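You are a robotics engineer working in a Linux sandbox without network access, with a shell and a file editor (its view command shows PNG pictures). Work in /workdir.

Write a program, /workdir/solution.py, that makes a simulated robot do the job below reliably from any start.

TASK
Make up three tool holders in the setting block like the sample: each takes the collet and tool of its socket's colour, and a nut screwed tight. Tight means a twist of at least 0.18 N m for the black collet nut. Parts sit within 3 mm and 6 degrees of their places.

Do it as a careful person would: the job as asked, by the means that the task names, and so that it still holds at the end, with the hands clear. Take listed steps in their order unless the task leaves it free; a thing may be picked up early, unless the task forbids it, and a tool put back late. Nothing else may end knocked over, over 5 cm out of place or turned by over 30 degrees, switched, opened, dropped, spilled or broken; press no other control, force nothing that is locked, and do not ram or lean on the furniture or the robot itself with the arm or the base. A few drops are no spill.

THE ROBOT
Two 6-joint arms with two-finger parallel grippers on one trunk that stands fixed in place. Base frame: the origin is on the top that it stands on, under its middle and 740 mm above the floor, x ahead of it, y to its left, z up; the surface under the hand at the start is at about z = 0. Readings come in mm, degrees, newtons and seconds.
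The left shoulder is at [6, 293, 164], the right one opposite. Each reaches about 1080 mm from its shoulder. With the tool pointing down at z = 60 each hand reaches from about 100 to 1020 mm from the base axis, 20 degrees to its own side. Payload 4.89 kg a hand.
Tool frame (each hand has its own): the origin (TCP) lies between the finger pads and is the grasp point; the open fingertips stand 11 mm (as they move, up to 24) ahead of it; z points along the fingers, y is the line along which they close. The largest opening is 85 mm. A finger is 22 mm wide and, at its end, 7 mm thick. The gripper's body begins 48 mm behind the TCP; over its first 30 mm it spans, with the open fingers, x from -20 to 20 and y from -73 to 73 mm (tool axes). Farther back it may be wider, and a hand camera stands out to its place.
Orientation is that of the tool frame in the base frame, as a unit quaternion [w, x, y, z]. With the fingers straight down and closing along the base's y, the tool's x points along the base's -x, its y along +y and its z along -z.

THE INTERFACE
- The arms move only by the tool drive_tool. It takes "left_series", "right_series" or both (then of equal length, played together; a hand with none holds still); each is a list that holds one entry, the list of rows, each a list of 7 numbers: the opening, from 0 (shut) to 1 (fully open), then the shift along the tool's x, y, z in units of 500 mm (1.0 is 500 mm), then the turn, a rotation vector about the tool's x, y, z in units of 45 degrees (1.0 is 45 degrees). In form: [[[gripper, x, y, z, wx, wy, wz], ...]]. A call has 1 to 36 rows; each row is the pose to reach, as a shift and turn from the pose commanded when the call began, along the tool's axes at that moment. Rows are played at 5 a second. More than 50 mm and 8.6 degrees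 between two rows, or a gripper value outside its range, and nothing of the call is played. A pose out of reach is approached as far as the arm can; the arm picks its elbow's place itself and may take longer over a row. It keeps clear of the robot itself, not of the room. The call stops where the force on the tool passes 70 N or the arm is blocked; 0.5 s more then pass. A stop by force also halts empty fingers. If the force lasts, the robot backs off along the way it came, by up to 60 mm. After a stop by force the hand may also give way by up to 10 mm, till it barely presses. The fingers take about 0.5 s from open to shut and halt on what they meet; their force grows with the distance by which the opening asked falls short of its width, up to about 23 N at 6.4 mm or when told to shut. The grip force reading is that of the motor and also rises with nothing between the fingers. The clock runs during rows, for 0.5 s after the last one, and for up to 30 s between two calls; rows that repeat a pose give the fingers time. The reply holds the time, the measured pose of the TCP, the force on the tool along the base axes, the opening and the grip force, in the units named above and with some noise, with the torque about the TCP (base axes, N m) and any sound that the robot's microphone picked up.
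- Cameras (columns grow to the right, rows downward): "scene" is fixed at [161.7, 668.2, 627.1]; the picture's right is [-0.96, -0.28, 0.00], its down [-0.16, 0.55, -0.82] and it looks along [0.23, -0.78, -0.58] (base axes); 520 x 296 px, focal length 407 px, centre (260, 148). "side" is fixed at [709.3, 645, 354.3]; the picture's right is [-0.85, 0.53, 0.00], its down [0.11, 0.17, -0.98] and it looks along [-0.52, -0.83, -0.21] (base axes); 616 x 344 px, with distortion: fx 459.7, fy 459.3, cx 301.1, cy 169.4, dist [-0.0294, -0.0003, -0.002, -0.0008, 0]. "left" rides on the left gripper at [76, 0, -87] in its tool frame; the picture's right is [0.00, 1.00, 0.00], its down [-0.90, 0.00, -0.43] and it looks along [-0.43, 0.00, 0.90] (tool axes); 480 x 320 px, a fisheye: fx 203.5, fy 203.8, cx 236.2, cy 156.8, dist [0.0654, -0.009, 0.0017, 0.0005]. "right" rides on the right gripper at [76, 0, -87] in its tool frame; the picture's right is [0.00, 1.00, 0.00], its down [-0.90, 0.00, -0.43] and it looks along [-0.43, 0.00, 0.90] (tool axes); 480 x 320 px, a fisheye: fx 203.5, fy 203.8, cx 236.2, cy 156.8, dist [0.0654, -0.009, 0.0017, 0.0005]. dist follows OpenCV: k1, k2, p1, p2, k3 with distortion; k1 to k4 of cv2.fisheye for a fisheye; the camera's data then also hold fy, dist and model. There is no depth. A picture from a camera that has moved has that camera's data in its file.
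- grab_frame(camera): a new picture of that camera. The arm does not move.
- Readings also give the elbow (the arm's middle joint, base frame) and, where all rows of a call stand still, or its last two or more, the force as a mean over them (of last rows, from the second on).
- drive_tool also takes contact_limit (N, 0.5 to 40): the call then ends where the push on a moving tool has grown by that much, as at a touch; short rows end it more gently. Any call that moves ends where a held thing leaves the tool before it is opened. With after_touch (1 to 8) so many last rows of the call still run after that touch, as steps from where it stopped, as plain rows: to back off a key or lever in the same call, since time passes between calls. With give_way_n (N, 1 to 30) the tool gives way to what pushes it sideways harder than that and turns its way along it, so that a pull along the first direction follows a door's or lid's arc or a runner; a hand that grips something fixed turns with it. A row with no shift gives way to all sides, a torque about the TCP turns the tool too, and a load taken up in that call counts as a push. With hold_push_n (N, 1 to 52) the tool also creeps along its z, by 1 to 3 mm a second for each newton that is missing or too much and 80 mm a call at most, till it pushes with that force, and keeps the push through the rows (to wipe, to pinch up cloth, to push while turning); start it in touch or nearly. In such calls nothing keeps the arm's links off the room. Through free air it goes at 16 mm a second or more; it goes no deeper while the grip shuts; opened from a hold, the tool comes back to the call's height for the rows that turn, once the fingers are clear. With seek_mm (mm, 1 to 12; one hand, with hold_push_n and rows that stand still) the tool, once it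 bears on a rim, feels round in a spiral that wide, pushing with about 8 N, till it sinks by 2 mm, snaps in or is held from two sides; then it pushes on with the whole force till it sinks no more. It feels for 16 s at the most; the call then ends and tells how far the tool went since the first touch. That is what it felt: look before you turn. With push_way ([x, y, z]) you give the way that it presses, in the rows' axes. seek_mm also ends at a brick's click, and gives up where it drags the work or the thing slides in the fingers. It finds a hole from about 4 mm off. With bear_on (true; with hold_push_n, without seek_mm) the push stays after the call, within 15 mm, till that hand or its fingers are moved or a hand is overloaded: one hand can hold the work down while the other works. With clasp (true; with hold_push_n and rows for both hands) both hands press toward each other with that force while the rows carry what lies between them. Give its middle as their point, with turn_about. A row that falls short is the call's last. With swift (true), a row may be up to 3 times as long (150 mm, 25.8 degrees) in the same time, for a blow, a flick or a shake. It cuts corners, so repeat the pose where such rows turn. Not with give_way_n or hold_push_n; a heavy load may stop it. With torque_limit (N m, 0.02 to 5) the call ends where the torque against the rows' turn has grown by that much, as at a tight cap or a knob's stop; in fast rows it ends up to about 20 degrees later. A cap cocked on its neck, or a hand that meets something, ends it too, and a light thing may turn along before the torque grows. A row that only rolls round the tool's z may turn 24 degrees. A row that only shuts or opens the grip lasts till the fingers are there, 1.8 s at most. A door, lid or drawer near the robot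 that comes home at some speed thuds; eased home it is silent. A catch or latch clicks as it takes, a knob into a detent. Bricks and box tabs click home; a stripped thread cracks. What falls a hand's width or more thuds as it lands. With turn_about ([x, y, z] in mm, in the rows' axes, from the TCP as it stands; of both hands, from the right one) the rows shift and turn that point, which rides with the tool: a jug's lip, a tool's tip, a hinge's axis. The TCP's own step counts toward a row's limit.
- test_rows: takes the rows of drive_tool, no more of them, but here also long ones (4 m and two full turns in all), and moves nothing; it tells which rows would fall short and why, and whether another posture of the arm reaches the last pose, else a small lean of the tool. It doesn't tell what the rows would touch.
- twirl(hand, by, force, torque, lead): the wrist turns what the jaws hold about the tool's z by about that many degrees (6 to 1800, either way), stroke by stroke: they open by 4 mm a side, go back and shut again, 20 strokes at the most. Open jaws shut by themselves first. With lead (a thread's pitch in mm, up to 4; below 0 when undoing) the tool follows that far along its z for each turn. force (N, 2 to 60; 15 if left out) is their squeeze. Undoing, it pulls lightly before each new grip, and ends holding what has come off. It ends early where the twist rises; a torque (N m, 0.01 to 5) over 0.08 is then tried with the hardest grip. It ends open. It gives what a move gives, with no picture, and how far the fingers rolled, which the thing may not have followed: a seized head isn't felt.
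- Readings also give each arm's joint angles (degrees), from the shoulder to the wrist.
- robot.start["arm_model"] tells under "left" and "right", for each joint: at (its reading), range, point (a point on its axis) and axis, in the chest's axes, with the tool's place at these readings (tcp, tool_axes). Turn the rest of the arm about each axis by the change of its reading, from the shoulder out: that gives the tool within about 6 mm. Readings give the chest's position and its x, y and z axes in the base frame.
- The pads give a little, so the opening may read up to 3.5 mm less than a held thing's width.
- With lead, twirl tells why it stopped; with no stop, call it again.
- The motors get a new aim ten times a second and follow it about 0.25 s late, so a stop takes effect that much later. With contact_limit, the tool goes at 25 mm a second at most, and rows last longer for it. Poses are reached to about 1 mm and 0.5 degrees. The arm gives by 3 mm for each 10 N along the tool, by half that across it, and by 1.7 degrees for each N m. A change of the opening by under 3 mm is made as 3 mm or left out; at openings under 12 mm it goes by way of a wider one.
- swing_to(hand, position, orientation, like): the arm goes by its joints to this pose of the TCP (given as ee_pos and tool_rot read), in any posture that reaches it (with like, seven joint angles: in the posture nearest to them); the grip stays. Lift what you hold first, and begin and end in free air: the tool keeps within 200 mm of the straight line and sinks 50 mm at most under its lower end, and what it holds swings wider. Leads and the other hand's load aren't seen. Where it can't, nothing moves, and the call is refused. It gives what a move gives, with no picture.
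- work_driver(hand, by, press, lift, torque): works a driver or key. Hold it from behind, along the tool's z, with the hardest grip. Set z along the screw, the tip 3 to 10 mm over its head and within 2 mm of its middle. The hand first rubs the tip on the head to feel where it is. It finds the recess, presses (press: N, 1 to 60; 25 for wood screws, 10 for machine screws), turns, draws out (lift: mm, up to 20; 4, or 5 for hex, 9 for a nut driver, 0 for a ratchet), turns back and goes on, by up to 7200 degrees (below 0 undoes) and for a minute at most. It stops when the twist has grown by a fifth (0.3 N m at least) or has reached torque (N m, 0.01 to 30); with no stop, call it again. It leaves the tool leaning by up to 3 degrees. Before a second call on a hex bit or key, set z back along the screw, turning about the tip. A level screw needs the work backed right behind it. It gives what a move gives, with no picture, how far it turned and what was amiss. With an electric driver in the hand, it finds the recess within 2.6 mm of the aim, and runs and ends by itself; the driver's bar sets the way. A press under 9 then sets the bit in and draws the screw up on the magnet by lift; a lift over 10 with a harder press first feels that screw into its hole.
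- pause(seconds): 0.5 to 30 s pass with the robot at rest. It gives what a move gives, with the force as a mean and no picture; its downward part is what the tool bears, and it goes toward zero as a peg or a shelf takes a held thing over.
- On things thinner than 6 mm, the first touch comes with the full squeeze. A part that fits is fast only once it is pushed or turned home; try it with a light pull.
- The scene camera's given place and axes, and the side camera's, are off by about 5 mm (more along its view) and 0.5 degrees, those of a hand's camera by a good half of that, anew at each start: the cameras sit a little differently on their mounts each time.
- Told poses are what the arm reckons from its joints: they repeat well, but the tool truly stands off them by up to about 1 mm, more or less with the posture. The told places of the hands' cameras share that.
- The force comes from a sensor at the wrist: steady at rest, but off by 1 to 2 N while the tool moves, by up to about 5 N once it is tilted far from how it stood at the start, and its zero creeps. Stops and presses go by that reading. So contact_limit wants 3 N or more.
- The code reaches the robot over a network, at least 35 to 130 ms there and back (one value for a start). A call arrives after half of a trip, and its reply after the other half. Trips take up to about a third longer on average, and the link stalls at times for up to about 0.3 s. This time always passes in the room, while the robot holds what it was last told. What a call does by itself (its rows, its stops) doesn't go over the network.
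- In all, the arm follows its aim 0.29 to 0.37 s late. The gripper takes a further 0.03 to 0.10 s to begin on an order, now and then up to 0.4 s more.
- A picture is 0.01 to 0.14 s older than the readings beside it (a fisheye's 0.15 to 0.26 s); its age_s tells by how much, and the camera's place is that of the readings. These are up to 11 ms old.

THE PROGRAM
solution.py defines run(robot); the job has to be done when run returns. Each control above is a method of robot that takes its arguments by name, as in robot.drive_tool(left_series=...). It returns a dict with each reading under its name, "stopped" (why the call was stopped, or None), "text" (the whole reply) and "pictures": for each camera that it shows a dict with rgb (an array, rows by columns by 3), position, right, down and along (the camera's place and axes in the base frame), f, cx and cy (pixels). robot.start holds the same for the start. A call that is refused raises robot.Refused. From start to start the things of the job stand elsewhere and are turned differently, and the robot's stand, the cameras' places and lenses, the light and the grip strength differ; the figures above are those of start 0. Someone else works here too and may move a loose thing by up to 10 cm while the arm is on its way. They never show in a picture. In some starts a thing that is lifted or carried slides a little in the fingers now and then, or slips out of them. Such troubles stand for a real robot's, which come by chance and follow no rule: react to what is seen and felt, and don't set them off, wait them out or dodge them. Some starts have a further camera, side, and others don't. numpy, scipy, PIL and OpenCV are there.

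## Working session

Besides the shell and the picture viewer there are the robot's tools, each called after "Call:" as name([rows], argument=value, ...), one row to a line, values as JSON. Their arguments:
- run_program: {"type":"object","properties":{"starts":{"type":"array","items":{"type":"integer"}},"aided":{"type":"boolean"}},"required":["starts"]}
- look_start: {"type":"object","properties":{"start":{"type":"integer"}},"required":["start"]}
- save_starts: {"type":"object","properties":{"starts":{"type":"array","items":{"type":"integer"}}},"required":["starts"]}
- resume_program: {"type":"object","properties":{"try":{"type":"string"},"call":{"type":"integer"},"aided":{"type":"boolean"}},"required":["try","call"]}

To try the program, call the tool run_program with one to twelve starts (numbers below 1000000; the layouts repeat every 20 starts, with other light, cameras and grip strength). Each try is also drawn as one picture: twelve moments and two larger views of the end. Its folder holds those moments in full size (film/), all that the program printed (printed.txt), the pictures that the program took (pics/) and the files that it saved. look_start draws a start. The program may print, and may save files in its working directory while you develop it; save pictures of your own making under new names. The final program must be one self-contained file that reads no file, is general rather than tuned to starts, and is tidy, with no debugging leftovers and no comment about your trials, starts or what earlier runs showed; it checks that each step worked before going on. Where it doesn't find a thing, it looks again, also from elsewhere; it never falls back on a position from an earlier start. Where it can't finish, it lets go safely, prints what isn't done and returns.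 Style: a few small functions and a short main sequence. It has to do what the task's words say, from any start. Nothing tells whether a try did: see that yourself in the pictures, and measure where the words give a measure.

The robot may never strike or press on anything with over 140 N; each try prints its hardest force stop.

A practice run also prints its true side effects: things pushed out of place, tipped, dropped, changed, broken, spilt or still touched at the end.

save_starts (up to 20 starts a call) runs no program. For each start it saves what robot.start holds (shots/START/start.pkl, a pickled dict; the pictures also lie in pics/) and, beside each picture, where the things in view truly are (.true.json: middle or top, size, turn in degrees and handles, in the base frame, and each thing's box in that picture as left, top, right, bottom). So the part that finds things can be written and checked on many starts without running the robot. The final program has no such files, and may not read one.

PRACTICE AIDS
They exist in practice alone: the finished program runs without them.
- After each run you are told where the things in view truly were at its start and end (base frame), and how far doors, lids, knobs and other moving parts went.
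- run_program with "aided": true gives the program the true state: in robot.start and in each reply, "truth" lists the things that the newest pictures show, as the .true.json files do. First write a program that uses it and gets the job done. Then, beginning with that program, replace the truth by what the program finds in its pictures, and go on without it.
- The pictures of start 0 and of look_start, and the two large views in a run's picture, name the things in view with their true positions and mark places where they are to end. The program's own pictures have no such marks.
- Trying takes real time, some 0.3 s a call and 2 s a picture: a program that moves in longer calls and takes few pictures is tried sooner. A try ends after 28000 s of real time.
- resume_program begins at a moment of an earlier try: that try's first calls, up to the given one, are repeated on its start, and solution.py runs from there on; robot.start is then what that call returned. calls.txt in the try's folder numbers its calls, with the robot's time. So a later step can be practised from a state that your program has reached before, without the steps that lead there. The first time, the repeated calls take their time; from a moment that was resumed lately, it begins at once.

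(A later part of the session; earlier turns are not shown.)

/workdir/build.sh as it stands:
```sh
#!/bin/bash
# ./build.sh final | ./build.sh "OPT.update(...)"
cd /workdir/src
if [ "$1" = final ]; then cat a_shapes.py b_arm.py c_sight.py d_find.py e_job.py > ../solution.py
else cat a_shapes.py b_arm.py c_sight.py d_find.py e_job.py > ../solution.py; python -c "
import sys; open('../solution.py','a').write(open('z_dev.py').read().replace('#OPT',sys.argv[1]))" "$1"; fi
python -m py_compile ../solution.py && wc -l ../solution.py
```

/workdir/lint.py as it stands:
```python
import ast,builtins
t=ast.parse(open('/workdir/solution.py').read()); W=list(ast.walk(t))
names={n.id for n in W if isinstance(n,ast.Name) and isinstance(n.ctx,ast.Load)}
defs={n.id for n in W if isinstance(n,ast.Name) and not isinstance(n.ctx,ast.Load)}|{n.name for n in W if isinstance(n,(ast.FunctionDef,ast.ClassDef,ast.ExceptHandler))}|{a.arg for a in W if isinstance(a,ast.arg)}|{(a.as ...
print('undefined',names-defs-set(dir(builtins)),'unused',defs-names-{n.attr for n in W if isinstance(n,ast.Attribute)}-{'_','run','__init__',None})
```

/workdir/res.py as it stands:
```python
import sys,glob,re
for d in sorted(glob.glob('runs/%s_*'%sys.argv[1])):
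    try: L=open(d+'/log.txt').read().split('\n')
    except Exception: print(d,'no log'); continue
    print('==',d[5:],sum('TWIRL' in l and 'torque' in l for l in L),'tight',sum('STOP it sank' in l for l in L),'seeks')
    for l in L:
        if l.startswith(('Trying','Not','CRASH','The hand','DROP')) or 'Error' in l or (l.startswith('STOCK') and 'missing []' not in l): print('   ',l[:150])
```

```bash
cd /workdir && for s in 496 516 536 556 576 596 616 636 656 676 501 521; do echo "== $s"; grep -E "^Trying|PICK.*collet|Not|CRASH" runs/033_start$s/log.txt | cut -c1-190; done
```

```text
== 496
PICK collet/yellow [422.4 -78.9 8.1] lean 83 hd 167 [386.7 -71.0 30.8 347.5 -38.0] fits [180.0 -38.0 -5.0] open 40.0 t 246.9 real 4
PICK collet/blue [21.8 -313.0 1.1] lean 0 hd 0 [17.5 -296.9 42.0 285.0 -30.0] fits [285 -30   8] open 39.95 t 282.9 real 22
PICK collet/red [240.9 -434.8 -0.9] lean 0 hd 0 [247.8 -441.7 44.0 315.0 30.0] fits [315  30   0] open 40.0 t 311.7 real 7
Trying again: the collet is not where it was
PICK collet/red [194.2 -387.4 0.0] lean 0 hd 0 [202.7 -382.5 44.9 30.0 30.0] fits [30 30  0] open 39.95 t 356.9 real 10
== 516
PICK collet/yellow [422.4 -78.2 8.1] lean 83 hd 167 [386.9 -69.8 30.8 346.7 -38.0] fits [180.0 -38.0 -5.0] open 40.0 t 302.1 real 5
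PICK collet/blue [22.1 -311.8 1.0] lean 0 hd 0 [17.8 -295.7 41.8 285.0 -30.0] fits [285 -30   8] open 39.95 t 339.1 real 21
PICK collet/red [241.4 -433.2 -0.9] lean 0 hd 0 [249.8 -428.3 44.0 210.0 -30.0] fits [210 -30   0] open 39.95 t 368.1 real 6
== 536
PICK collet/yellow [421.1 -79.0 8.1] lean 83 hd 167 [385.5 -70.7 30.8 346.8 -38.0] fits [180.0 -38.0 -5.0] open 40.0 t 229.8 real 4
PICK collet/blue [20.6 -312.5 0.6] lean 0 hd 0 [16.3 -296.4 41.5 285.0 -30.0] fits [285 -30   8] open 39.95 t 265.9 real 18
PICK collet/red [240.0 -434.5 -1.4] lean 0 hd 0 [248.4 -429.7 43.4 210.0 -30.0] fits [210 -30   0] open 39.95 t 293.9 real 6
== 556
Trying again: the held thing left the tool
Trying again: the held thing left the tool
PICK collet/yellow [422.0 -77.9 8.1] lean 83 hd 167 [386.4 -69.7 30.8 347.1 -38.0] fits [180.0 -38.0 -5.0] open 40.0 t 529.2 real 4
PICK collet/blue [20.9 -312.6 -0.1] lean 0 hd 0 [16.5 -296.5 40.8 285.0 -30.0] fits [285 -30   8] open 39.95 t 566.7 real 18
PICK collet/red [240.7 -433.7 -0.2] lean 0 hd 0 [249.1 -428.8 44.7 210.0 -30.0] fits [210 -30   0] open 39.95 t 593.7 real 6
== 576
PICK collet/yellow [423.5 -78.0 8.1] lean 83 hd 166 [388.0 -69.4 30.8 346.3 -38.0] fits [180.0 -38.0 -5.0] open 40.0 t 228.9 real 4
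Trying again: the held thing left the tool
PICK collet/yellow [359.5 -116.9 8.1] lean 83 hd 112 [345.7 -83.0 30.8 292.1 -38.0] fits [180.0 -38.0 -5.0] open 40.0 t 278.0 real 4
Trying again: the held thing left the tool
PICK collet/yellow [376.5 -135.5 8.1] lean 83 hd -54 [399.4 -166.8 29.6 -53.8 45.0] fits [0.0 45.0 5.0] open 40.0 t 325.1 real 4
Trying again: the held thing left the tool
PICK collet/yellow [329.4 -179.2 8.1] lean 83 hd -18 [367.8 -191.9 27.7 -18.3 38.0] fits [0.0 38.0 0.0] open 40.0 t 374.4 real 4
Trying again: the held thing left the tool
PICK collet/yellow [332.4 -170.1 8.1] lean 83 hd -14 [370.1 -179.3 29.6 -13.7 45.0] fits [0.0 45.0 5.0] open 40.0 t 422.5 real 6
PICK collet/blue [22.3 -313.3 -0.6] lean 0 hd 0 [18.0 -297.2 40.3 285.0 -30.0] fits [285 -30   8] open 39.95 t 457.8 real 16
PICK collet/red [242.6 -433.3 -0.7] lean 0 hd 0 [249.5 -440.1 44.2 315.0 30.0] fits [315  30   0] open 40.0 t 487.0 real 9
Trying again: the held thing left the tool
PICK collet/red [239.6 -456.0 8.1] lean 83 hd -99 [238.6 -472.3 26.6 -9.3 30.0] MOVING [16.5 20.0 90.0 30.0 0.0] open 52.46 t 534.6 real 8
PICK collet/red [382.7 -444.6 8.1] lean 83 hd -34 [410.9 -463.8 31.7 -34.4 31.0] fits [0.0 31.0 5.0] open 40.0 t 592.0 real 11
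== 596
PICK collet/yellow [423.1 -79.4 8.1] lean 83 hd 167 [387.5 -71.3 30.8 347.3 -38.0] fits [180.0 -38.0 -5.0] open 40.0 t 251.9 real 4
PICK collet/blue [20.6 -314.3 -1.4] lean 0 hd 0 [11.5 -298.6 37.6 300.0 -45.0] fits [300 -45   5] open 39.95 t 300.2 real 13
PICK collet/red [241.2 -435.0 -0.9] lean 0 hd 0 [249.6 -430.2 44.0 210.0 -30.0] fits [210 -30   0] open 39.95 t 331.4 real 7
== 616
PICK collet/yellow [421.4 -78.7 8.1] lean 83 hd 166 [385.9 -70.1 30.8 346.5 -38.0] fits [180.0 -38.0 -5.0] open 40.0 t 240.8 real 4
PICK collet/blue [21.3 -311.9 1.9] lean 0 hd 0 [17.0 -295.8 42.8 285.0 -30.0] fits [285 -30   8] open 39.95 t 279.4 real 19
Trying again: the held thing left the tool
PICK collet/blue [45.9 -218.5 8.1] lean 83 hd 77 [54.3 -182.9 30.8 76.8 38.0] fits [0.0 38.0 5.0] open 40.0 t 340.4 real 13
PICK collet/red [240.2 -433.9 -0.3] lean 0 hd 0 [247.1 -440.8 44.5 315.0 30.0] fits [315  30   0] open 40.0 t 372.0 real 8
Trying again: the held thing left the tool
PICK collet/red [241.1 -433.7 0.0] lean 0 hd 0 [248.0 -426.8 44.9 45.0 30.0] fits [45 30  0] open 40.0 t 429.8 real 10
== 636
PICK collet/yellow [422.5 -79.5 8.1] lean 83 hd 167 [386.8 -71.6 30.8 347.5 -38.0] fits [180.0 -38.0 -5.0] open 40.0 t 297.4 real 4
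PICK collet/blue [20.3 -315.0 -1.2] lean 0 hd 0 [16.0 -298.9 39.6 285.0 -30.0] fits [285 -30   8] open 39.95 t 335.1 real 19
PICK collet/red [241.5 -435.1 0.8] lean 0 hd 0 [248.4 -442.0 45.7 315.0 30.0] fits [315  30   0] open 40.0 t 365.9 real 10
== 656
PICK collet/yellow [423.5 -77.9 8.1] lean 83 hd 168 [387.8 -70.0 30.8 347.6 -38.0] fits [180.0 -38.0 -5.0] open 40.0 t 244.7 real 5
PICK collet/blue [21.7 -313.3 -0.5] lean 0 hd 0 [17.4 -297.2 40.4 285.0 -30.0] fits [285 -30   8] open 39.95 t 280.4 real 17
Trying again: the fingers missed the collet
PICK collet/blue [21.4 -221.0 0.0] lean 0 hd 0 [20.3 -216.7 44.6 105.0 15.0] fits [105  15   0] open 39.95 t 324.1 real 5
PICK collet/red [242.2 -433.6 -0.7] lean 0 hd 0 [249.1 -440.5 44.1 315.0 30.0] fits [315  30   0] open 40.0 t 354.8 real 10
== 676
Trying again: the holder has slipped out
PICK collet/yellow [421.7 -78.7 8.1] lean 83 hd 167 [386.2 -70.2 30.8 346.5 -38.0] fits [180.0 -38.0 -5.0] open 40.0 t 268.1 real 4
Trying again: the held thing left the tool
PICK collet/yellow [325.4 -56.8 8.1] lean 83 hd -17 [351.0 -64.5 30.4 -16.7 0.0] MOVING [27.0 5.0 0.0 0.0 0.0] open 40.0 t 321.0 real 12
PICK collet/yellow [322.8 41.0 8.1] lean 83 hd -10 [361.1 34.3 29.6 -10.0 45.0] fits [0.0 45.0 5.0] open 40.0 t 379.0 real 5
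PICK collet/blue [21.2 -311.5 1.9] lean 0 hd 0 [16.9 -295.4 42.7 285.0 -30.0] fits [285 -30   8] open 39.95 t 414.9 real 14
PICK collet/red [239.6 -433.8 -0.9] lean 0 hd 0 [248.1 -428.9 44.0 210.0 -30.0] fits [210 -30   0] open 39.95 t 443.7 real 8
== 501
PICK collet/yellow [440.8 -126.1 -0.1] lean 0 hd 0 [440.8 -126.1 42.5 225.0 0.0] fits [225   0   0] open 40.0 t 189.9 real 10
PICK collet/blue [130.6 -82.9 -0.7] lean 0 hd 0 [130.6 -78.4 44.0 270.0 -15.0] fits [270 -15   0] open 40.0 t 215.3 real 13
PICK collet/red [56.6 -284.3 -0.8] lean 0 hd 0 [63.9 -271.7 41.7 60.0 45.0] fits [60 45  0] open 39.95 t 250.5 real 28
== 521
PICK collet/yellow [440.0 -124.8 -0.1] lean 0 hd 0 [440.0 -124.8 42.5 225.0 0.0] fits [225   0   0] open 40.0 t 200.4 real 4
PICK collet/blue [128.5 -82.1 -0.7] lean 0 hd 0 [128.5 -77.7 43.9 270.0 -15.0] fits [270 -15   0] open 40.0 t 227.4 real 4
PICK collet/red [54.3 -284.6 -1.5] lean 0 hd 0 [61.6 -271.9 41.1 60.0 45.0] fits [60 45  0] open 39.95 t 261.9 real 15
```

```bash
cd /workdir && sed -n 440,560p solution.py
```

```text
        cost, i, checked, option = heapq.heappop(queue)
        if checked:
            yield option
        elif (spare := clearance(option)) > 0:
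            heapq.heappush(queue, (cost + max(0, ample - spare), i, True, option))


def travel(arm, room, goal, *onward):
    """Takes the hand to the goal if it can get there and on through the further poses; says whether it did."""
    for legs in itertools.islice(room.ways(arm.pose, goal, hand_with(arm.opening, arm.held)), 2):
        if arm.reaches([*itertools.chain(*legs), *onward]):
            for leg in legs:
                arm.move(*leg)
            return True
    return False


def travel_to_any(arm, room, options):
    for poses in itertools.islice(options, 12):
        if travel(arm, room, *poses):
            return poses
    raise Trouble('there is no clear way')


# ---------------------------------------------------------------- grasps

# Where a part is held for fitting: its width there, the height on it, and how low on it a finger may reach.
Pinch = namedtuple('Pinch', 'width height lowest')
PINCHES = {'holder': Pinch(28, 65, 50.5), 'collet': Pinch(22, 28, 18.5), 'nut': Pinch(38, 17, 7),
           'tap': Pinch(8, 58, 38), 'reamer': Pinch(10, 58, 38), 'drill': Pinch(12, 58, 38)}
Grasp = namedtuple('Grasp', 'height depth spin tilt shift fits')
MOST_TILT, PAD_EDGE = 56, 8


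def grasp_pose(part, grasp):
    """The hand's pose, with the fingertips past the part's axis but off the ground; and the width between the pads."""
    yaw = part.bearing + grasp.spin
    axes = frame([0, 0, 0, yaw, grasp.tilt])[1]
    tips = part.at(0, 0, grasp.height) + axes @ [grasp.shift, 0, grasp.depth]
    tips[2] = max(tips[2], max(0, part.bottom) + 1 + 11 * abs(axes[2, 0]))
    x, y, z = ((part.surface() - tips) @ axes).T
    y = np.append(y[(abs(x) < 11) & (z < 0)], 0)
    return np.r_[tips + axes @ [0, (y.min() + y.max()) / 2, -fingertip(np.ptp(y))], yaw, grasp.tilt], np.ptp(y)


def fitting_grasps(part):
    """Yields the grasps in which a part can go into its place, each with a cost; the camera must see a tool from its side."""
    width, height, lowest = PINCHES[part.kind]
    if part.lean <= 8:
        turns = [(spin, tilt, tilt, abs(tilt)) for spin in range(0, 360, 15) for tilt in range(-45, 1 if part.kind in TOOLS.values() else 46, 15)]
    else:
        slants = [(min(45, part.lean) + more, abs(more)) for more in (0, -7, 7, -15)]
        turns = [(90 - 90 * side, side * (part.lean - slant), slant, cost) for side in (1, -1) for slant, cost in slants]
    for (spin, tilt, slant, cost), shift in itertools.product(turns, (0, -5, 5, -PAD_EDGE, PAD_EDGE)):
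        depth = (height - lowest - 11 * abs(np.sin(np.radians(slant)))) / np.cos(np.radians(slant))
        grasp = Grasp(height, np.clip(depth, 3.5, 20), spin, tilt, shift, True)
        if abs(tilt) < 62 and abs(grasp_pose(part, grasp)[1] - width) < 3:
            yield 0.1 * cost + 0.4 * abs(shift) + 20 * (abs(shift) == PAD_EDGE), grasp


def moving_grasps(part):
    """Yields grasps that only serve to move or turn a fallen part, across it, from end to end or askew, each with a cost."""
    middle = part.length / 2
    holds = [(middle, depth, spin, 0) for depth in (7, 20) for spin in range(0, 360, 15)]
    holds += [(height, 5, spin, 0) for height in np.linspace(6, part.length - 6, 4) for spin in (0, 180)]
    holds += [(middle, 20, spin, shift) for spin in (90, 270) for shift in (-6, 6)]
    for (height, depth, spin, shift), tilt in itertools.product(holds * bool(part.lean > 8), range(-60, 61, 15)):
        _, closing, along = part.axes[:, 2] @ frame([0, 0, 0, part.bearing + spin, tilt])[1]
        cost = 6 * along + 30 * (along > 0.8) + 10 * abs(closing) * (spin % 90 > 0) + 0.2 * abs(closing) * (20 - depth)
        yield cost + 0.1 * abs(height - middle) + (tilt / 45) ** 4 + 0.4 * abs(shift), Grasp(height, depth, spin, tilt, shift, False)


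def resting_tilt(held):
    """The hand's tilt that brings the held part nearest to a way in which it can rest: upright if it can be."""
    def cost(tilt):
        pose = [0, 0, 0, 0, tilt]
        part, fingers = held.carried(*frame(pose)), placed(hand_balls(30), pose)
        leans = LYING[part.kind] if part.kind in TOOLS.values() else (0, *LYING[part.kind], 180)
        return (min(abs(part.lean - lean) + 0.15 * lean for lean in leans) + 0.02 * abs(tilt)
                + 2 * max(0, part.bottom - (fingers[:, 2] - fingers[:, 3]).min()))

    return min(range(-MOST_TILT, MOST_TILT + 1), key=cost)


def upright_tilt(held):
    return np.degrees(np.arctan2(held.axes[0, 2], -held.axes[2, 2]))


def put_pose(held, target, yaw):
    """The hand's pose, at this yaw, that stands the held part upright on the target."""
    turns = np.array([0, 0, 0, yaw, upright_tilt(held)])
    return np.r_[target.foot - frame(turns)[1] @ held.foot, turns[3:]]


def standing_up(part, pose):
    """The hand's poses, from this grasp on, that stand a lying part up on its foot."""
    held, poses = part.seen_from(*frame(pose)), []
    for tilt in np.linspace(pose[4], upright_tilt(held), 9)[1:]:
        tilted = held.carried(*frame([0, 0, 0, pose[3], tilt]))
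        poses.append(np.r_[(part.foot - tilted.foot)[:2], part.bottom + 1 - tilted.bottom, pose[3], tilt])
    return poses


def put_yaws(held, target):
    """Yaws for putting the part down, each with a cost; a holder's flats should face the socket's keys."""
    if held.kind != 'holder':
        return [(yaw, 0) for yaw in range(0, 360, 15)]
    upright = frame(put_pose(held, target, 0))[1] @ held.axes
    fitting = heading(target.axes[:, 0]) - heading(upright[:, 0])
    return [(fitting + spin, 30 * (spin % 180 > 0)) for spin in range(0, 360, 20)]


# ---------------------------------------------------------------- pictures

# Brightness, red less green and blue less green, as logarithms relative to the bench: means, then spreads.
PAINTS = {
    'bench': (-0.08, 0.00, 0.00, 0.30, 0.03, 0.03), 'dark': (-0.80, 0.17, 0.15, 0.40, 0.05, 0.05),
    'grey': (0.10, 0.19, 0.14, 0.30, 0.04, 0.04), 'white': (0.60, 0.25, 0.08, 0.25, 0.04, 0.04),
    'steel': (0.05, 0.20, 0.11, 0.50, 0.05, 0.05), 'red': (-0.15, 0.95, 0.03, 0.35, 0.25, 0.10),
    'blue': (-0.10, -0.18, 0.52, 0.35, 0.15, 0.12), 'yellow': (0.00, 0.37, -0.80, 0.40, 0.10, 0.25),
    'hollow': (-1.40, 0.20, 0.15, 0.40, 0.08, 0.08),
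```

```bash
cd /workdir && ./build.sh final && python lint.py; wc -l solution.py; grep -n -E "OPT|truth|pickle|open\(|log\(" solution.py; diff old/final_030.py solution.py; cp solution.py old/final_034.py
```

```text
1287 ../solution.py
undefined set() unused set()
1287 solution.py
578:        logs = np.log(cv2.GaussianBlur(picture['rgb'], (0, 0), 0.6).astype(np.float32) + 10)
471c471
< MOST_TILT = 56
---
> MOST_TILT, PAD_EDGE = 56, 8
493c493
<     for (spin, tilt, slant, cost), shift in itertools.product(turns, (0, -5, 5)):
---
>     for (spin, tilt, slant, cost), shift in itertools.product(turns, (0, -5, 5, -PAD_EDGE, PAD_EDGE)):
497c497
<             yield 0.1 * cost + 0.4 * abs(shift), grasp
---
>             yield 0.1 * cost + 0.4 * abs(shift) + 20 * (abs(shift) == PAD_EDGE), grasp
1002c1002
<     """Yields the best clear grasp for each turn of the hand, those for fitting first, each with the opening for it."""
---
>     """Yields the best clear grasps for each turn of the hand, those for fitting first, each with the opening for it."""
1011c1011
<         turns = set()
---
>         offered = set()
1013,1014c1013,1014
<             if (grasp.spin, grasp.tilt) not in turns:
<                 turns.add((grasp.spin, grasp.tilt))
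---
>             if (sort := (grasp.spin, grasp.tilt, abs(grasp.shift) == PAD_EDGE)) not in offered:
>                 offered.add(sort)
```

Call:
run_program(starts=[700,701,702,703,704,705,706,707,708,709,710,716])

```text
start 700: the program ran to its end; ended at 922 s after 407 calls; force stops 0; side effects: none; picture: runs/034_start700/film.png
truly, at the start (base frame, mm): tool holder middle [158.0, -120.0, 37.0], turned -144.0 degrees; red collet middle [199.0, -239.0, 17.0], turned -118.0 degrees; red-banded drill middle [254.0, -472.0, 48.0], turned -107.0 degrees; tool holder middle [212.0, 118.0, 37.0], turned 57.0 degrees; blue collet middle [408.0, -137.0, 17.0], turned 36.0 degrees; blue-banded reamer middle [240.0, -520.0, 45.0], turned -107.0 degrees; tool holder middle [424.0, 32.0, 21.0], turned 42.0 degrees; yellow collet middle [257.0, -336.0, 17.0], turned 100.0 degrees; yellow-banded tap middle [269.0, -424.0, 42.0], turned -107.0 degrees; black collet nut middle [412.0, -465.0, 12.0], turned -139.0 degrees; black collet nut middle [473.0, -315.0, 12.0], turned 98.0 degrees; black collet nut middle [429.0, -8.0, 12.0], turned -95.0 degrees; finished sample chuck middle [570.0, -180.0, 82.0], turned -90.0 degrees; lid middle [660.0, 320.0, 153.0], turned -90.0 degrees; holder rack middle [372.0, 133.0, 20.0], turned -106.0 degrees; penetrating oil can middle [660.0, 320.0, 81.0], turned -90.0 degrees
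truly, at the end (base frame, mm): tool holder middle [300.0, -252.0, 45.0], turned -90.0 degrees; red collet middle [301.0, -108.0, 76.0], turned -90.0 degrees; red-banded drill middle [301.0, -108.0, 104.0], turned -31.0 degrees; tool holder middle [300.0, -180.0, 45.0], turned 90.0 degrees; blue collet middle [301.0, -180.0, 76.0], turned 32.0 degrees; blue-banded reamer middle [301.0, -179.0, 101.0], turned -19.0 degrees; tool holder middle [300.0, -108.0, 45.0], turned -90.0 degrees; yellow collet middle [300.0, -251.0, 76.0], turned 120.0 degrees; yellow-banded tap middle [300.0, -252.0, 98.0], turned -60.0 degrees; black collet nut middle [300.0, -108.0, 85.0], turned -109.0 degrees; black collet nut middle [300.0, -252.0, 85.0], turned 86.0 degrees; black collet nut middle [300.0, -180.0, 85.0], turned -140.0 degrees; finished sample chuck middle [570.0, -180.0, 82.0], turned -90.0 degrees; holder rack middle [372.0, 133.0, 20.0], turned -106.0 degrees; tool stand middle [231.0, -465.0, 11.0], turned -107.0 degrees
All three tool holders are made up and tight.

start 701: the program ran to its end; ended at 799 s after 339 calls; force stops 0; side effects: none; picture: runs/034_start701/film.png
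truly, at the start (base frame, mm): tool holder middle [342.0, 381.0, 37.0], turned 148.0 degrees; red collet middle [56.0, -284.0, 17.0], turned 79.0 degrees; red-banded drill middle [272.0, -228.0, 48.0], turned -106.0 degrees; tool holder middle [268.0, 194.0, 37.0], turned -83.0 degrees; blue collet middle [129.0, -84.0, 17.0], turned 179.0 degrees; blue-banded reamer middle [259.0, -276.0, 45.0], turned -106.0 degrees; tool holder middle [346.0, 80.0, 37.0], turned 46.0 degrees; yellow collet middle [440.0, -126.0, 17.0], turned 142.0 degrees; yellow-banded tap middle [286.0, -180.0, 42.0], turned -106.0 degrees; black collet nut middle [337.0, 279.0, 12.0], turned -82.0 degrees; black collet nut middle [151.0, 296.0, 12.0], turned 132.0 degrees; black collet nut middle [312.0, -16.0, 12.0], turned 21.0 degrees; finished sample chuck middle [470.0, 70.0, 82.0], turned -90.0 degrees; lid middle [560.0, 570.0, 153.0], turned -90.0 degrees; penetrating oil can middle [560.0, 570.0, 81.0], turned -90.0 degrees; holder rack middle [230.0, 340.0, 20.0], turned -90.0 degrees
truly, at the end (base frame, mm): tool holder middle [200.0, 142.0, 45.0], turned -89.0 degrees; red collet middle [201.0, 142.0, 76.0], turned 90.0 degrees; red-banded drill middle [201.0, 141.0, 104.0], turned -62.0 degrees; tool holder middle [200.0, 70.0, 45.0], turned -88.0 degrees; blue collet middle [200.0, 69.0, 76.0], turned 177.0 degrees; blue-banded reamer middle [199.0, 69.0, 101.0], turned -46.0 degrees; tool holder middle [200.0, -2.0, 45.0], turned 90.0 degrees; yellow collet middle [200.0, -3.0, 76.0], turned -179.0 degrees; yellow-banded tap middle [200.0, -3.0, 98.0], turned -78.0 degrees; black collet nut middle [200.0, 142.0, 85.0], turned -103.0 degrees; black collet nut middle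 [200.0, 70.0, 85.0], turned 97.0 degrees; black collet nut middle [200.0, -2.0, 85.0], turned 14.0 degrees; holder rack middle [230.0, 340.0, 20.0], turned -90.0 degrees; finished sample chuck middle [470.0, 70.0, 82.0], turned -90.0 degrees; tool stand middle [248.0, -221.0, 11.0], turned -106.0 degrees
All three tool holders are made up and tight.

start 702: the program ran to its end; ended at 844 s after 399 calls; force stops 0; side effects: none; picture: runs/034_start702/film.png
truly, at the start (base frame, mm): tool holder middle [154.0, 144.0, 37.0], turned 75.0 degrees; red collet middle [524.0, -354.0, 17.0], turned 36.0 degrees; red-banded drill middle [371.0, -412.0, 48.0], turned -93.0 degrees; tool holder middle [320.0, 9.0, 37.0], turned 58.0 degrees; blue collet middle [458.0, -76.0, 17.0], turned 136.0 degrees; blue-banded reamer middle [368.0, -462.0, 45.0], turned -93.0 degrees; tool holder middle [244.0, -50.0, 37.0], turned -46.0 degrees; yellow collet middle [368.0, -256.0, 17.0], turned -159.0 degrees; yellow-banded tap middle [374.0, -362.0, 42.0], turned -93.0 degrees; black collet nut middle [437.0, -226.0, 12.0], turned -162.0 degrees; black collet nut middle [408.0, 142.0, 12.0], turned -163.0 degrees; black collet nut middle [131.0, -306.0, 12.0], turned 94.0 degrees; lid middle [660.0, 370.0, 153.0], turned -90.0 degrees; finished sample chuck middle [570.0, -130.0, 82.0], turned -90.0 degrees; holder rack middle [330.0, 140.0, 20.0], turned -90.0 degrees; penetrating oil can middle [660.0, 370.0, 81.0], turned -90.0 degrees
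truly, at the end (base frame, mm): tool holder middle [300.0, -130.0, 45.0], turned 91.0 degrees; red collet middle [300.0, -58.0, 76.0], turned 83.0 degrees; red-banded drill middle [300.0, -59.0, 104.0], turned -33.0 degrees; tool holder middle [300.0, -202.0, 45.0], turned 91.0 degrees; blue collet middle [300.0, -130.0, 76.0], turned 133.0 degrees; blue-banded reamer middle [300.0, -130.0, 101.0], turned -34.0 degrees; tool holder middle [300.0, -58.0, 45.0], turned 92.0 degrees; yellow collet middle [300.0, -203.0, 76.0], turned -143.0 degrees; yellow-banded tap middle [299.0, -203.0, 98.0], turned -63.0 degrees; black collet nut middle [300.0, -202.0, 85.0], turned -172.0 degrees; black collet nut middle [300.0, -58.0, 85.0], turned 158.0 degrees; black collet nut middle [300.0, -130.0, 85.0], turned 70.0 degrees; holder rack middle [330.0, 140.0, 20.0], turned -90.0 degrees; finished sample chuck middle [570.0, -130.0, 82.0], turned -90.0 degrees; tool stand middle [346.0, -410.0, 11.0], turned -93.0 degrees
Trying again: the held thing left the tool
All three tool holders are made up and tight.

start 703: the program ran to its end; ended at 794 s after 332 calls; force stops 0; side effects: none; picture: runs/034_start703/film.png
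truly, at the start (base frame, mm): tool holder middle [442.0, 190.0, 37.0], turned 129.0 degrees; red collet middle [254.0, -222.0, 17.0], turned -53.0 degrees; red-banded drill middle [303.0, -425.0, 48.0], turned -76.0 degrees; tool holder middle [526.0, 9.0, 37.0], turned 145.0 degrees; blue collet middle [398.0, -229.0, 17.0], turned 178.0 degrees; blue-banded reamer middle [315.0, -474.0, 45.0], turned -76.0 degrees; tool holder middle [410.0, -146.0, 37.0], turned -122.0 degrees; yellow collet middle [392.0, -306.0, 17.0], turned -48.0 degrees; yellow-banded tap middle [290.0, -377.0, 42.0], turned -76.0 degrees; black collet nut middle [446.0, -31.0, 12.0], turned 167.0 degrees; black collet nut middle [486.0, -229.0, 12.0], turned 180.0 degrees; black collet nut middle [502.0, 84.0, 12.0], turned -76.0 degrees; lid middle [660.0, 370.0, 153.0], turned -90.0 degrees; penetrating oil can middle [660.0, 370.0, 81.0], turned -90.0 degrees; finished sample chuck middle [570.0, -130.0, 82.0], turned -90.0 degrees; holder rack middle [330.0, 140.0, 20.0], turned -90.0 degrees
truly, at the end (base frame, mm): tool holder middle [300.0, -59.0, 45.0], turned 90.0 degrees; red collet middle [300.0, -58.0, 76.0], turned -31.0 degrees; red-banded drill middle [300.0, -58.0, 104.0], turned -1.0 degrees; tool holder middle [300.0, -130.0, 45.0], turned 91.0 degrees; blue collet middle [300.0, -130.0, 76.0], turned -152.0 degrees; blue-banded reamer middle [300.0, -129.0, 101.0], turned -2.0 degrees; tool holder middle [300.0, -202.0, 45.0], turned -89.0 degrees; yellow collet middle [301.0, -202.0, 76.0], turned -30.0 degrees; yellow-banded tap middle [301.0, -201.0, 98.0], turned -30.0 degrees; black collet nut middle [300.0, -130.0, 85.0], turned 137.0 degrees; black collet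 nut middle [300.0, -202.0, 85.0], turned 111.0 degrees; black collet nut middle [300.0, -59.0, 85.0], turned -103.0 degrees; holder rack middle [330.0, 140.0, 20.0], turned -90.0 degrees; finished sample chuck middle [570.0, -130.0, 82.0], turned -90.0 degrees; tool stand middle [278.0, -431.0, 11.0], turned -76.0 degrees
All three tool holders are made up and tight.

start 704: the program ran to its end; ended at 805 s after 352 calls; force stops 0; side effects: none; picture: runs/034_start704/film.png
truly, at the start (base frame, mm): tool holder middle [326.0, 207.0, 37.0], turned -60.0 degrees; red collet middle [361.0, -426.0, 17.0], turned -28.0 degrees; red-banded drill middle [303.0, -416.0, 48.0], turned -89.0 degrees; tool holder middle [76.0, -118.0, 37.0], turned 146.0 degrees; blue collet middle [181.0, -198.0, 17.0], turned 150.0 degrees; blue-banded reamer middle [304.0, -466.0, 45.0], turned -89.0 degrees; tool holder middle [354.0, 55.0, 37.0], turned -169.0 degrees; yellow collet middle [225.0, -529.0, 17.0], turned 22.0 degrees; yellow-banded tap middle [303.0, -366.0, 42.0], turned -89.0 degrees; black collet nut middle [398.0, -170.0, 12.0], turned 34.0 degrees; black collet nut middle [381.0, -287.0, 12.0], turned -161.0 degrees; black collet nut middle [310.0, -210.0, 12.0], turned 109.0 degrees; lid middle [610.0, 320.0, 153.0], turned -90.0 degrees; finished sample chuck middle [520.0, -180.0, 82.0], turned -90.0 degrees; penetrating oil can middle [610.0, 320.0, 81.0], turned -90.0 degrees; tool stand middle [278.0, -416.0, 11.0], turned -89.0 degrees
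truly, at the end (base frame, mm): tool holder middle [250.0, -108.0, 45.0], turned -89.0 degrees; red collet middle [250.0, -109.0, 76.0], turned 35.0 degrees; red-banded drill middle [250.0, -109.0, 104.0], turned -13.0 degrees; tool holder middle [250.0, -252.0, 45.0], turned 88.0 degrees; blue collet middle [250.0, -181.0, 76.0], turned 150.0 degrees; blue-banded reamer middle [250.0, -181.0, 101.0], turned -15.0 degrees; tool holder middle [250.0, -180.0, 45.0], turned -88.0 degrees; yellow collet middle [249.0, -253.0, 76.0], turned 88.0 degrees; yellow-banded tap middle [249.0, -253.0, 98.0], turned -64.0 degrees; black collet nut middle [250.0, -180.0, 85.0], turned 23.0 degrees; black collet nut middle [250.0, -108.0, 85.0], turned -157.0 degrees; black collet nut middle [250.0, -252.0, 85.0], turned 76.0 degrees; holder rack middle [280.0, 90.0, 20.0], turned -90.0 degrees; finished sample chuck middle [520.0, -180.0, 82.0], turned -90.0 degrees; tool stand middle [278.0, -417.0, 11.0], turned -90.0 degrees
All three tool holders are made up and tight.

start 705: the program ran to its end; ended at 862 s after 414 calls; force stops 0; side effects: none; picture: runs/034_start705/film.png
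truly, at the start (base frame, mm): tool holder middle [496.0, 16.0, 37.0], turned -14.0 degrees; red collet middle [384.0, -80.0, 17.0], turned -35.0 degrees; red-banded drill middle [401.0, -422.0, 48.0], turned -101.0 degrees; tool holder middle [219.0, 214.0, 37.0], turned 155.0 degrees; blue collet middle [343.0, -206.0, 17.0], turned -147.0 degrees; blue-banded reamer middle [391.0, -471.0, 45.0], turned -101.0 degrees; tool holder middle [241.0, -142.0, 37.0], turned 19.0 degrees; yellow collet middle [549.0, -347.0, 17.0], turned -163.0 degrees; yellow-banded tap middle [410.0, -373.0, 42.0], turned -101.0 degrees; black collet nut middle [553.0, 103.0, 12.0], turned -6.0 degrees; black collet nut middle [132.0, -265.0, 12.0], turned 69.0 degrees; black collet nut middle [451.0, -107.0, 12.0], turned -159.0 degrees; finished sample chuck middle [570.0, -130.0, 82.0], turned -90.0 degrees; lid middle [660.0, 370.0, 153.0], turned -90.0 degrees; penetrating oil can middle [660.0, 370.0, 81.0], turned -90.0 degrees; holder rack middle [330.0, 140.0, 20.0], turned -90.0 degrees
truly, at the end (base frame, mm): tool holder middle [300.0, -130.0, 45.0], turned -88.0 degrees; red collet middle [300.0, -58.0, 76.0], turned -15.0 degrees; red-banded drill middle [300.0, -58.0, 104.0], turned -43.0 degrees; tool holder middle [300.0, -58.0, 45.0], turned 90.0 degrees; blue collet middle [299.0, -130.0, 76.0], turned -124.0 degrees; blue-banded reamer middle [299.0, -130.0, 101.0], turned -39.0 degrees; tool holder middle [300.0, -202.0, 45.0], turned 89.0 degrees; yellow collet middle [299.0, -202.0, 76.0], turned -126.0 degrees; yellow-banded tap middle [299.0, -203.0, 98.0], turned -67.0 degrees; black collet nut middle [300.0, -58.0, 85.0], turned -49.0 degrees; black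 collet nut middle [300.0, -202.0, 85.0], turned 68.0 degrees; black collet nut middle [300.0, -130.0, 85.0], turned -173.0 degrees; holder rack middle [330.0, 140.0, 20.0], turned -90.0 degrees; finished sample chuck middle [570.0, -130.0, 82.0], turned -90.0 degrees; tool stand middle [376.0, -418.0, 11.0], turned -101.0 degrees
Trying again: the nut is not where it was
Trying again: the held thing left the tool
All three tool holders are made up and tight.

start 706: the program ran to its end; ended at 1033 s after 541 calls; force stops 1, the hardest at 70 N; side effects: none; picture: runs/034_start706/film.png
truly, at the start (base frame, mm): tool holder middle [378.0, 74.0, 37.0], turned 26.0 degrees; red collet middle [170.0, -299.0, 17.0], turned 68.0 degrees; red-banded drill middle [365.0, -280.0, 48.0], turned -90.0 degrees; tool holder middle [229.0, 276.0, 37.0], turned 128.0 degrees; blue collet middle [436.0, -70.0, 17.0], turned 104.0 degrees; blue-banded reamer middle [365.0, -330.0, 45.0], turned -90.0 degrees; tool holder middle [497.0, 77.0, 37.0], turned 59.0 degrees; yellow collet middle [232.0, -254.0, 17.0], turned 123.0 degrees; yellow-banded tap middle [365.0, -230.0, 42.0], turned -90.0 degrees; black collet nut middle [165.0, -96.0, 12.0], turned -33.0 degrees; black collet nut middle [436.0, -297.0, 12.0], turned -89.0 degrees; black collet nut middle [461.0, -191.0, 12.0], turned -92.0 degrees; lid middle [660.0, 470.0, 153.0], turned -90.0 degrees; penetrating oil can middle [660.0, 470.0, 81.0], turned -90.0 degrees; finished sample chuck middle [570.0, -30.0, 82.0], turned -90.0 degrees; tool stand middle [340.0, -280.0, 11.0], turned -90.0 degrees
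truly, at the end (base frame, mm): tool holder middle [300.0, -102.0, 45.0], turned 92.0 degrees; red collet middle [300.0, 41.0, 76.0], turned -141.0 degrees; red-banded drill middle [300.0, 41.0, 104.0], turned -45.0 degrees; tool holder middle [300.0, -30.0, 45.0], turned 92.0 degrees; blue collet middle [301.0, -31.0, 76.0], turned 122.0 degrees; blue-banded reamer middle [301.0, -31.0, 101.0], turned -41.0 degrees; tool holder middle [300.0, 42.0, 45.0], turned 91.0 degrees; yellow collet middle [301.0, -103.0, 76.0], turned 148.0 degrees; yellow-banded tap middle [301.0, -103.0, 98.0], turned -58.0 degrees; black collet nut middle [300.0, -102.0, 85.0], turned -70.0 degrees; black collet nut middle [300.0, 42.0, 85.0], turned -72.0 degrees; black collet nut middle [300.0, -30.0, 85.0], turned -79.0 degrees; holder rack middle [330.0, 240.0, 20.0], turned -90.0 degrees; finished sample chuck middle [570.0, -30.0, 82.0], turned -90.0 degrees; tool stand middle [340.0, -280.0, 11.0], turned -90.0 degrees
Trying again: the held thing left the tool
Trying again: the held thing left the tool
Trying again: the collet is not where it was
All three tool holders are made up and tight.

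start 707: the program ran to its end; ended at 809 s after 343 calls; force stops 0; side effects: none; picture: runs/034_start707/film.png
truly, at the start (base frame, mm): tool holder middle [414.0, 91.0, 37.0], turned -62.0 degrees; red collet middle [420.0, -211.0, 17.0], turned -49.0 degrees; red-banded drill middle [327.0, -369.0, 48.0], turned -71.0 degrees; tool holder middle [247.0, -24.0, 37.0], turned -74.0 degrees; blue collet middle [411.0, -375.0, 17.0], turned -13.0 degrees; blue-banded reamer middle [343.0, -416.0, 45.0], turned -71.0 degrees; tool holder middle [235.0, 243.0, 37.0], turned -22.0 degrees; yellow collet middle [443.0, -418.0, 17.0], turned -74.0 degrees; yellow-banded tap middle [311.0, -321.0, 42.0], turned -71.0 degrees; black collet nut middle [226.0, -179.0, 12.0], turned 149.0 degrees; black collet nut middle [393.0, -86.0, 12.0], turned 72.0 degrees; black collet nut middle [535.0, -466.0, 12.0], turned -120.0 degrees; lid middle [660.0, 370.0, 153.0], turned -90.0 degrees; finished sample chuck middle [570.0, -130.0, 82.0], turned -90.0 degrees; penetrating oil can middle [660.0, 370.0, 81.0], turned -90.0 degrees; tool stand middle [303.0, -377.0, 11.0], turned -71.0 degrees
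truly, at the end (base frame, mm): tool holder middle [300.0, -130.0, 45.0], turned -89.0 degrees; red collet middle [300.0, -59.0, 76.0], turned -17.0 degrees; red-banded drill middle [300.0, -59.0, 104.0], turned -15.0 degrees; tool holder middle [300.0, -202.0, 45.0], turned -88.0 degrees; blue collet middle [301.0, -130.0, 76.0], turned 28.0 degrees; blue-banded reamer middle [301.0, -130.0, 101.0], turned -11.0 degrees; tool holder middle [300.0, -59.0, 45.0], turned 92.0 degrees; yellow collet middle [301.0, -202.0, 76.0], turned -29.0 degrees; yellow-banded tap middle [301.0, -202.0, 98.0], turned -29.0 degrees; black collet nut middle [300.0, -202.0, 85.0], turned 113.0 degrees; black collet nut middle [300.0, -130.0, 85.0], turned 49.0 degrees; black collet nut middle [300.0, -59.0, 85.0], turned -84.0 degrees; holder rack middle [330.0, 140.0, 20.0], turned -90.0 degrees; finished sample chuck middle [570.0, -130.0, 82.0], turned -90.0 degrees; tool stand middle [303.0, -377.0, 11.0], turned -71.0 degrees
All three tool holders are made up and tight.

start 708: the program ran to its end; ended at 819 s after 359 calls; force stops 0; side effects: none; picture: runs/034_start708/film.png
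truly, at the start (base frame, mm): tool holder middle [163.0, 54.0, 37.0], turned -162.0 degrees; red collet middle [426.0, -323.0, 17.0], turned 175.0 degrees; red-banded drill middle [433.0, -446.0, 48.0], turned -74.0 degrees; tool holder middle [548.0, -52.0, 37.0], turned -118.0 degrees; blue collet middle [227.0, -186.0, 17.0], turned -129.0 degrees; blue-banded reamer middle [447.0, -494.0, 45.0], turned -74.0 degrees; tool holder middle [376.0, -261.0, 21.0], turned -121.0 degrees; yellow collet middle [423.0, -149.0, 17.0], turned -101.0 degrees; yellow-banded tap middle [419.0, -398.0, 42.0], turned -74.0 degrees; black collet nut middle [485.0, 15.0, 12.0], turned -75.0 degrees; black collet nut middle [293.0, -436.0, 12.0], turned 172.0 degrees; black collet nut middle [240.0, -579.0, 12.0], turned -98.0 degrees; lid middle [660.0, 320.0, 153.0], turned -90.0 degrees; penetrating oil can middle [660.0, 320.0, 81.0], turned -90.0 degrees; tool stand middle [409.0, -453.0, 11.0], turned -74.0 degrees; holder rack middle [330.0, 90.0, 20.0], turned -90.0 degrees
truly, at the end (base frame, mm): tool holder middle [300.0, -180.0, 45.0], turned 92.0 degrees; red collet middle [300.0, -107.0, 76.0], turned -143.0 degrees; red-banded drill middle [300.0, -107.0, 104.0], turned -14.0 degrees; tool holder middle [300.0, -252.0, 45.0], turned -89.0 degrees; blue collet middle [300.0, -180.0, 76.0], turned -134.0 degrees; blue-banded reamer middle [300.0, -180.0, 101.0], turned -26.0 degrees; tool holder middle [300.0, -108.0, 45.0], turned 92.0 degrees; yellow collet middle [300.0, -252.0, 76.0], turned -120.0 degrees; yellow-banded tap middle [300.0, -253.0, 98.0], turned -42.0 degrees; black collet nut middle [300.0, -180.0, 85.0], turned -110.0 degrees; black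 collet nut middle [300.0, -252.0, 85.0], turned -164.0 degrees; black collet nut middle [300.0, -108.0, 85.0], turned -15.0 degrees; holder rack middle [330.0, 90.0, 20.0], turned -90.0 degrees; finished sample chuck middle [570.0, -180.0, 82.0], turned -90.0 degrees; tool stand middle [409.0, -453.0, 11.0], turned -74.0 degrees
All three tool holders are made up and tight.

start 709: the program ran to its end; ended at 763 s after 337 calls; force stops 0; side effects: none; picture: runs/034_start709/film.png
truly, at the start (base frame, mm): tool holder middle [448.0, -23.0, 37.0], turned -50.0 degrees; red collet middle [440.0, -139.0, 17.0], turned 87.0 degrees; red-banded drill middle [377.0, -288.0, 48.0], turned -99.0 degrees; tool holder middle [376.0, 48.0, 37.0], turned 122.0 degrees; blue collet middle [446.0, -92.0, 17.0], turned 81.0 degrees; blue-banded reamer middle [369.0, -337.0, 45.0], turned -99.0 degrees; tool holder middle [202.0, 6.0, 37.0], turned -51.0 degrees; yellow collet middle [107.0, -290.0, 17.0], turned -141.0 degrees; yellow-banded tap middle [385.0, -239.0, 42.0], turned -99.0 degrees; black collet nut middle [558.0, 106.0, 12.0], turned -131.0 degrees; black collet nut middle [156.0, 84.0, 12.0], turned -24.0 degrees; black collet nut middle [374.0, -132.0, 12.0], turned 137.0 degrees; lid middle [660.0, 470.0, 153.0], turned -90.0 degrees; penetrating oil can middle [660.0, 470.0, 81.0], turned -90.0 degrees; finished sample chuck middle [570.0, -30.0, 82.0], turned -90.0 degrees; tool stand middle [352.0, -284.0, 11.0], turned -99.0 degrees
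truly, at the end (base frame, mm): tool holder middle [300.0, 41.0, 45.0], turned -88.0 degrees; red collet middle [300.0, 42.0, 76.0], turned 122.0 degrees; red-banded drill middle [301.0, 42.0, 104.0], turned -50.0 degrees; tool holder middle [300.0, -31.0, 45.0], turned -89.0 degrees; blue collet middle [300.0, -31.0, 76.0], turned 96.0 degrees; blue-banded reamer middle [300.0, -31.0, 101.0], turned -54.0 degrees; tool holder middle [300.0, -102.0, 45.0], turned -90.0 degrees; yellow collet middle [300.0, -103.0, 76.0], turned -135.0 degrees; yellow-banded tap middle [300.0, -103.0, 98.0], turned -75.0 degrees; black collet nut middle [300.0, 41.0, 85.0], turned -136.0 degrees; black collet nut middle [300.0, -31.0, 85.0], turned -77.0 degrees; black collet nut middle [300.0, -102.0, 85.0], turned 130.0 degrees; holder rack middle [330.0, 240.0, 20.0], turned -90.0 degrees; finished sample chuck middle [570.0, -30.0, 82.0], turned -90.0 degrees; tool stand middle [352.0, -284.0, 11.0], turned -99.0 degrees
All three tool holders are made up and tight.

start 710: the program ran to its end; ended at 779 s after 339 calls; force stops 0; side effects: none; picture: runs/034_start710/film.png
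truly, at the start (base frame, mm): tool holder middle [163.0, -66.0, 37.0], turned 13.0 degrees; red collet middle [383.0, -335.0, 17.0], turned 14.0 degrees; red-banded drill middle [297.0, -431.0, 48.0], turned -105.0 degrees; tool holder middle [528.0, 171.0, 37.0], turned -132.0 degrees; blue collet middle [452.0, -279.0, 17.0], turned -109.0 degrees; blue-banded reamer middle [284.0, -480.0, 45.0], turned -105.0 degrees; tool holder middle [169.0, 299.0, 37.0], turned -41.0 degrees; yellow collet middle [440.0, -89.0, 17.0], turned -77.0 degrees; yellow-banded tap middle [310.0, -383.0, 42.0], turned -105.0 degrees; black collet nut middle [232.0, -62.0, 12.0], turned -70.0 degrees; black collet nut middle [186.0, -213.0, 12.0], turned -45.0 degrees; black collet nut middle [531.0, -23.0, 12.0], turned -36.0 degrees; finished sample chuck middle [570.0, -130.0, 82.0], turned -90.0 degrees; lid middle [660.0, 370.0, 153.0], turned -90.0 degrees; penetrating oil can middle [660.0, 370.0, 81.0], turned -90.0 degrees; holder rack middle [330.0, 140.0, 20.0], turned -90.0 degrees
truly, at the end (base frame, mm): tool holder middle [300.0, -202.0, 45.0], turned 90.0 degrees; red collet middle [300.0, -59.0, 76.0], turned 57.0 degrees; red-banded drill middle [300.0, -59.0, 104.0], turned -33.0 degrees; tool holder middle [300.0, -130.0, 45.0], turned -91.0 degrees; blue collet middle [300.0, -130.0, 76.0], turned -84.0 degrees; blue-banded reamer middle [300.0, -130.0, 101.0], turned -31.0 degrees; tool holder middle [300.0, -58.0, 45.0], turned -91.0 degrees; yellow collet middle [300.0, -202.0, 76.0], turned -94.0 degrees; yellow-banded tap middle [300.0, -202.0, 98.0], turned -62.0 degrees; black collet nut middle [300.0, -130.0, 85.0], turned -113.0 degrees; black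 collet nut middle [300.0, -202.0, 85.0], turned -81.0 degrees; black collet nut middle [300.0, -58.0, 85.0], turned -51.0 degrees; holder rack middle [330.0, 140.0, 20.0], turned -90.0 degrees; finished sample chuck middle [570.0, -130.0, 82.0], turned -90.0 degrees; tool stand middle [273.0, -425.0, 11.0], turned -105.0 degrees
All three tool holders are made up and tight.

start 716: the program ran to its end; ended at 829 s after 382 calls; force stops 0; side effects: none; picture: runs/034_start716/film.png
truly, at the start (base frame, mm): tool holder middle [345.0, 226.0, 37.0], turned -89.0 degrees; red collet middle [241.0, -434.0, 17.0], turned -174.0 degrees; red-banded drill middle [268.0, -305.0, 48.0], turned -57.0 degrees; tool holder middle [149.0, -22.0, 37.0], turned -88.0 degrees; blue collet middle [21.0, -313.0, 17.0], turned -65.0 degrees; blue-banded reamer middle [295.0, -347.0, 45.0], turned -57.0 degrees; tool holder middle [396.0, 71.0, 37.0], turned -170.0 degrees; yellow collet middle [407.0, -76.0, 10.0], turned -130.0 degrees; yellow-banded tap middle [241.0, -263.0, 42.0], turned -57.0 degrees; black collet nut middle [48.0, 279.0, 12.0], turned 148.0 degrees; black collet nut middle [297.0, -162.0, 12.0], turned 87.0 degrees; black collet nut middle [289.0, -52.0, 12.0], turned -97.0 degrees; lid middle [560.0, 420.0, 153.0], turned -90.0 degrees; penetrating oil can middle [560.0, 420.0, 81.0], turned -90.0 degrees; finished sample chuck middle [470.0, -80.0, 82.0], turned -90.0 degrees; holder rack middle [230.0, 190.0, 20.0], turned -90.0 degrees
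truly, at the end (base frame, mm): tool holder middle [200.0, -8.0, 45.0], turned -91.0 degrees; red collet middle [201.0, -8.0, 76.0], turned -61.0 degrees; red-banded drill middle [201.0, -8.0, 104.0], turned 0.0 degrees; tool holder middle [200.0, -152.0, 45.0], turned -89.0 degrees; blue collet middle [200.0, -80.0, 76.0], turned -78.0 degrees; blue-banded reamer middle [200.0, -79.0, 101.0], turned 0.0 degrees; tool holder middle [200.0, -80.0, 45.0], turned -88.0 degrees; yellow collet middle [201.0, -152.0, 76.0], turned 137.0 degrees; yellow-banded tap middle [201.0, -152.0, 98.0], turned -26.0 degrees; black collet nut middle [200.0, -8.0, 85.0], turned 98.0 degrees; black collet nut middle [200.0, -152.0, 85.0], turned 74.0 degrees; black collet nut middle [200.0, -80.0, 85.0], turned -124.0 degrees; holder rack middle [230.0, 190.0, 20.0], turned -90.0 degrees; finished sample chuck middle [470.0, -80.0, 82.0], turned -90.0 degrees; tool stand middle [247.0, -318.0, 11.0], turned -57.0 degrees
All three tool holders are made up and tight.
```

```bash
cd /workdir && python res.py 034 | uniq -c; ls runs/034_start706; cat runs/034_start706/printed.txt; grep -n -i -E "force|70" runs/034_start706/calls.txt | grep -i -v "twirl" | head -20; head -5 runs/034_start706/calls.txt
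```

```text
      1 runs/034_start700 no log
      1 runs/034_start701 no log
      1 runs/034_start702 no log
      1 runs/034_start703 no log
      1 runs/034_start704 no log
      1 runs/034_start705 no log
      1 runs/034_start706 no log
      1 runs/034_start707 no log
      1 runs/034_start708 no log
      1 runs/034_start709 no log
      1 runs/034_start710 no log
      1 runs/034_start716 no log
calls.txt
film
film.png
pics
printed.txt
solution.py
Trying again: the held thing left the tool
Trying again: the held thing left the tool
Trying again: the collet is not where it was
All three tool holders are made up and tight.
41:41 70.7 s pause
42:42 70.8 s grab_frame
70:70 121.9 s drive_tool
170:170 250.1 s grab_frame
253:253 370.0 s drive_tool
270:270 389.0 s grab_frame
370:370 513.9 s pause
412:412 570.8 s drive_tool
438:438 702.0 s drive_tool
439:439 703.2 s test_rows
440:440 705.2 s drive_tool
441:441 706.2 s pause
442:442 706.3 s grab_frame
443:443 707.6 s drive_tool
444:444 708.7 s pause
445:445 708.8 s grab_frame
470:470 745.7 s test_rows
484:484 770.1 s drive_tool
493:493 870.3 s pause
494:494 870.4 s grab_frame
1 5.2 s drive_tool
2 6.2 s drive_tool
3 6.3 s test_rows
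4 7.8 s drive_tool
5 8.9 s pause
```

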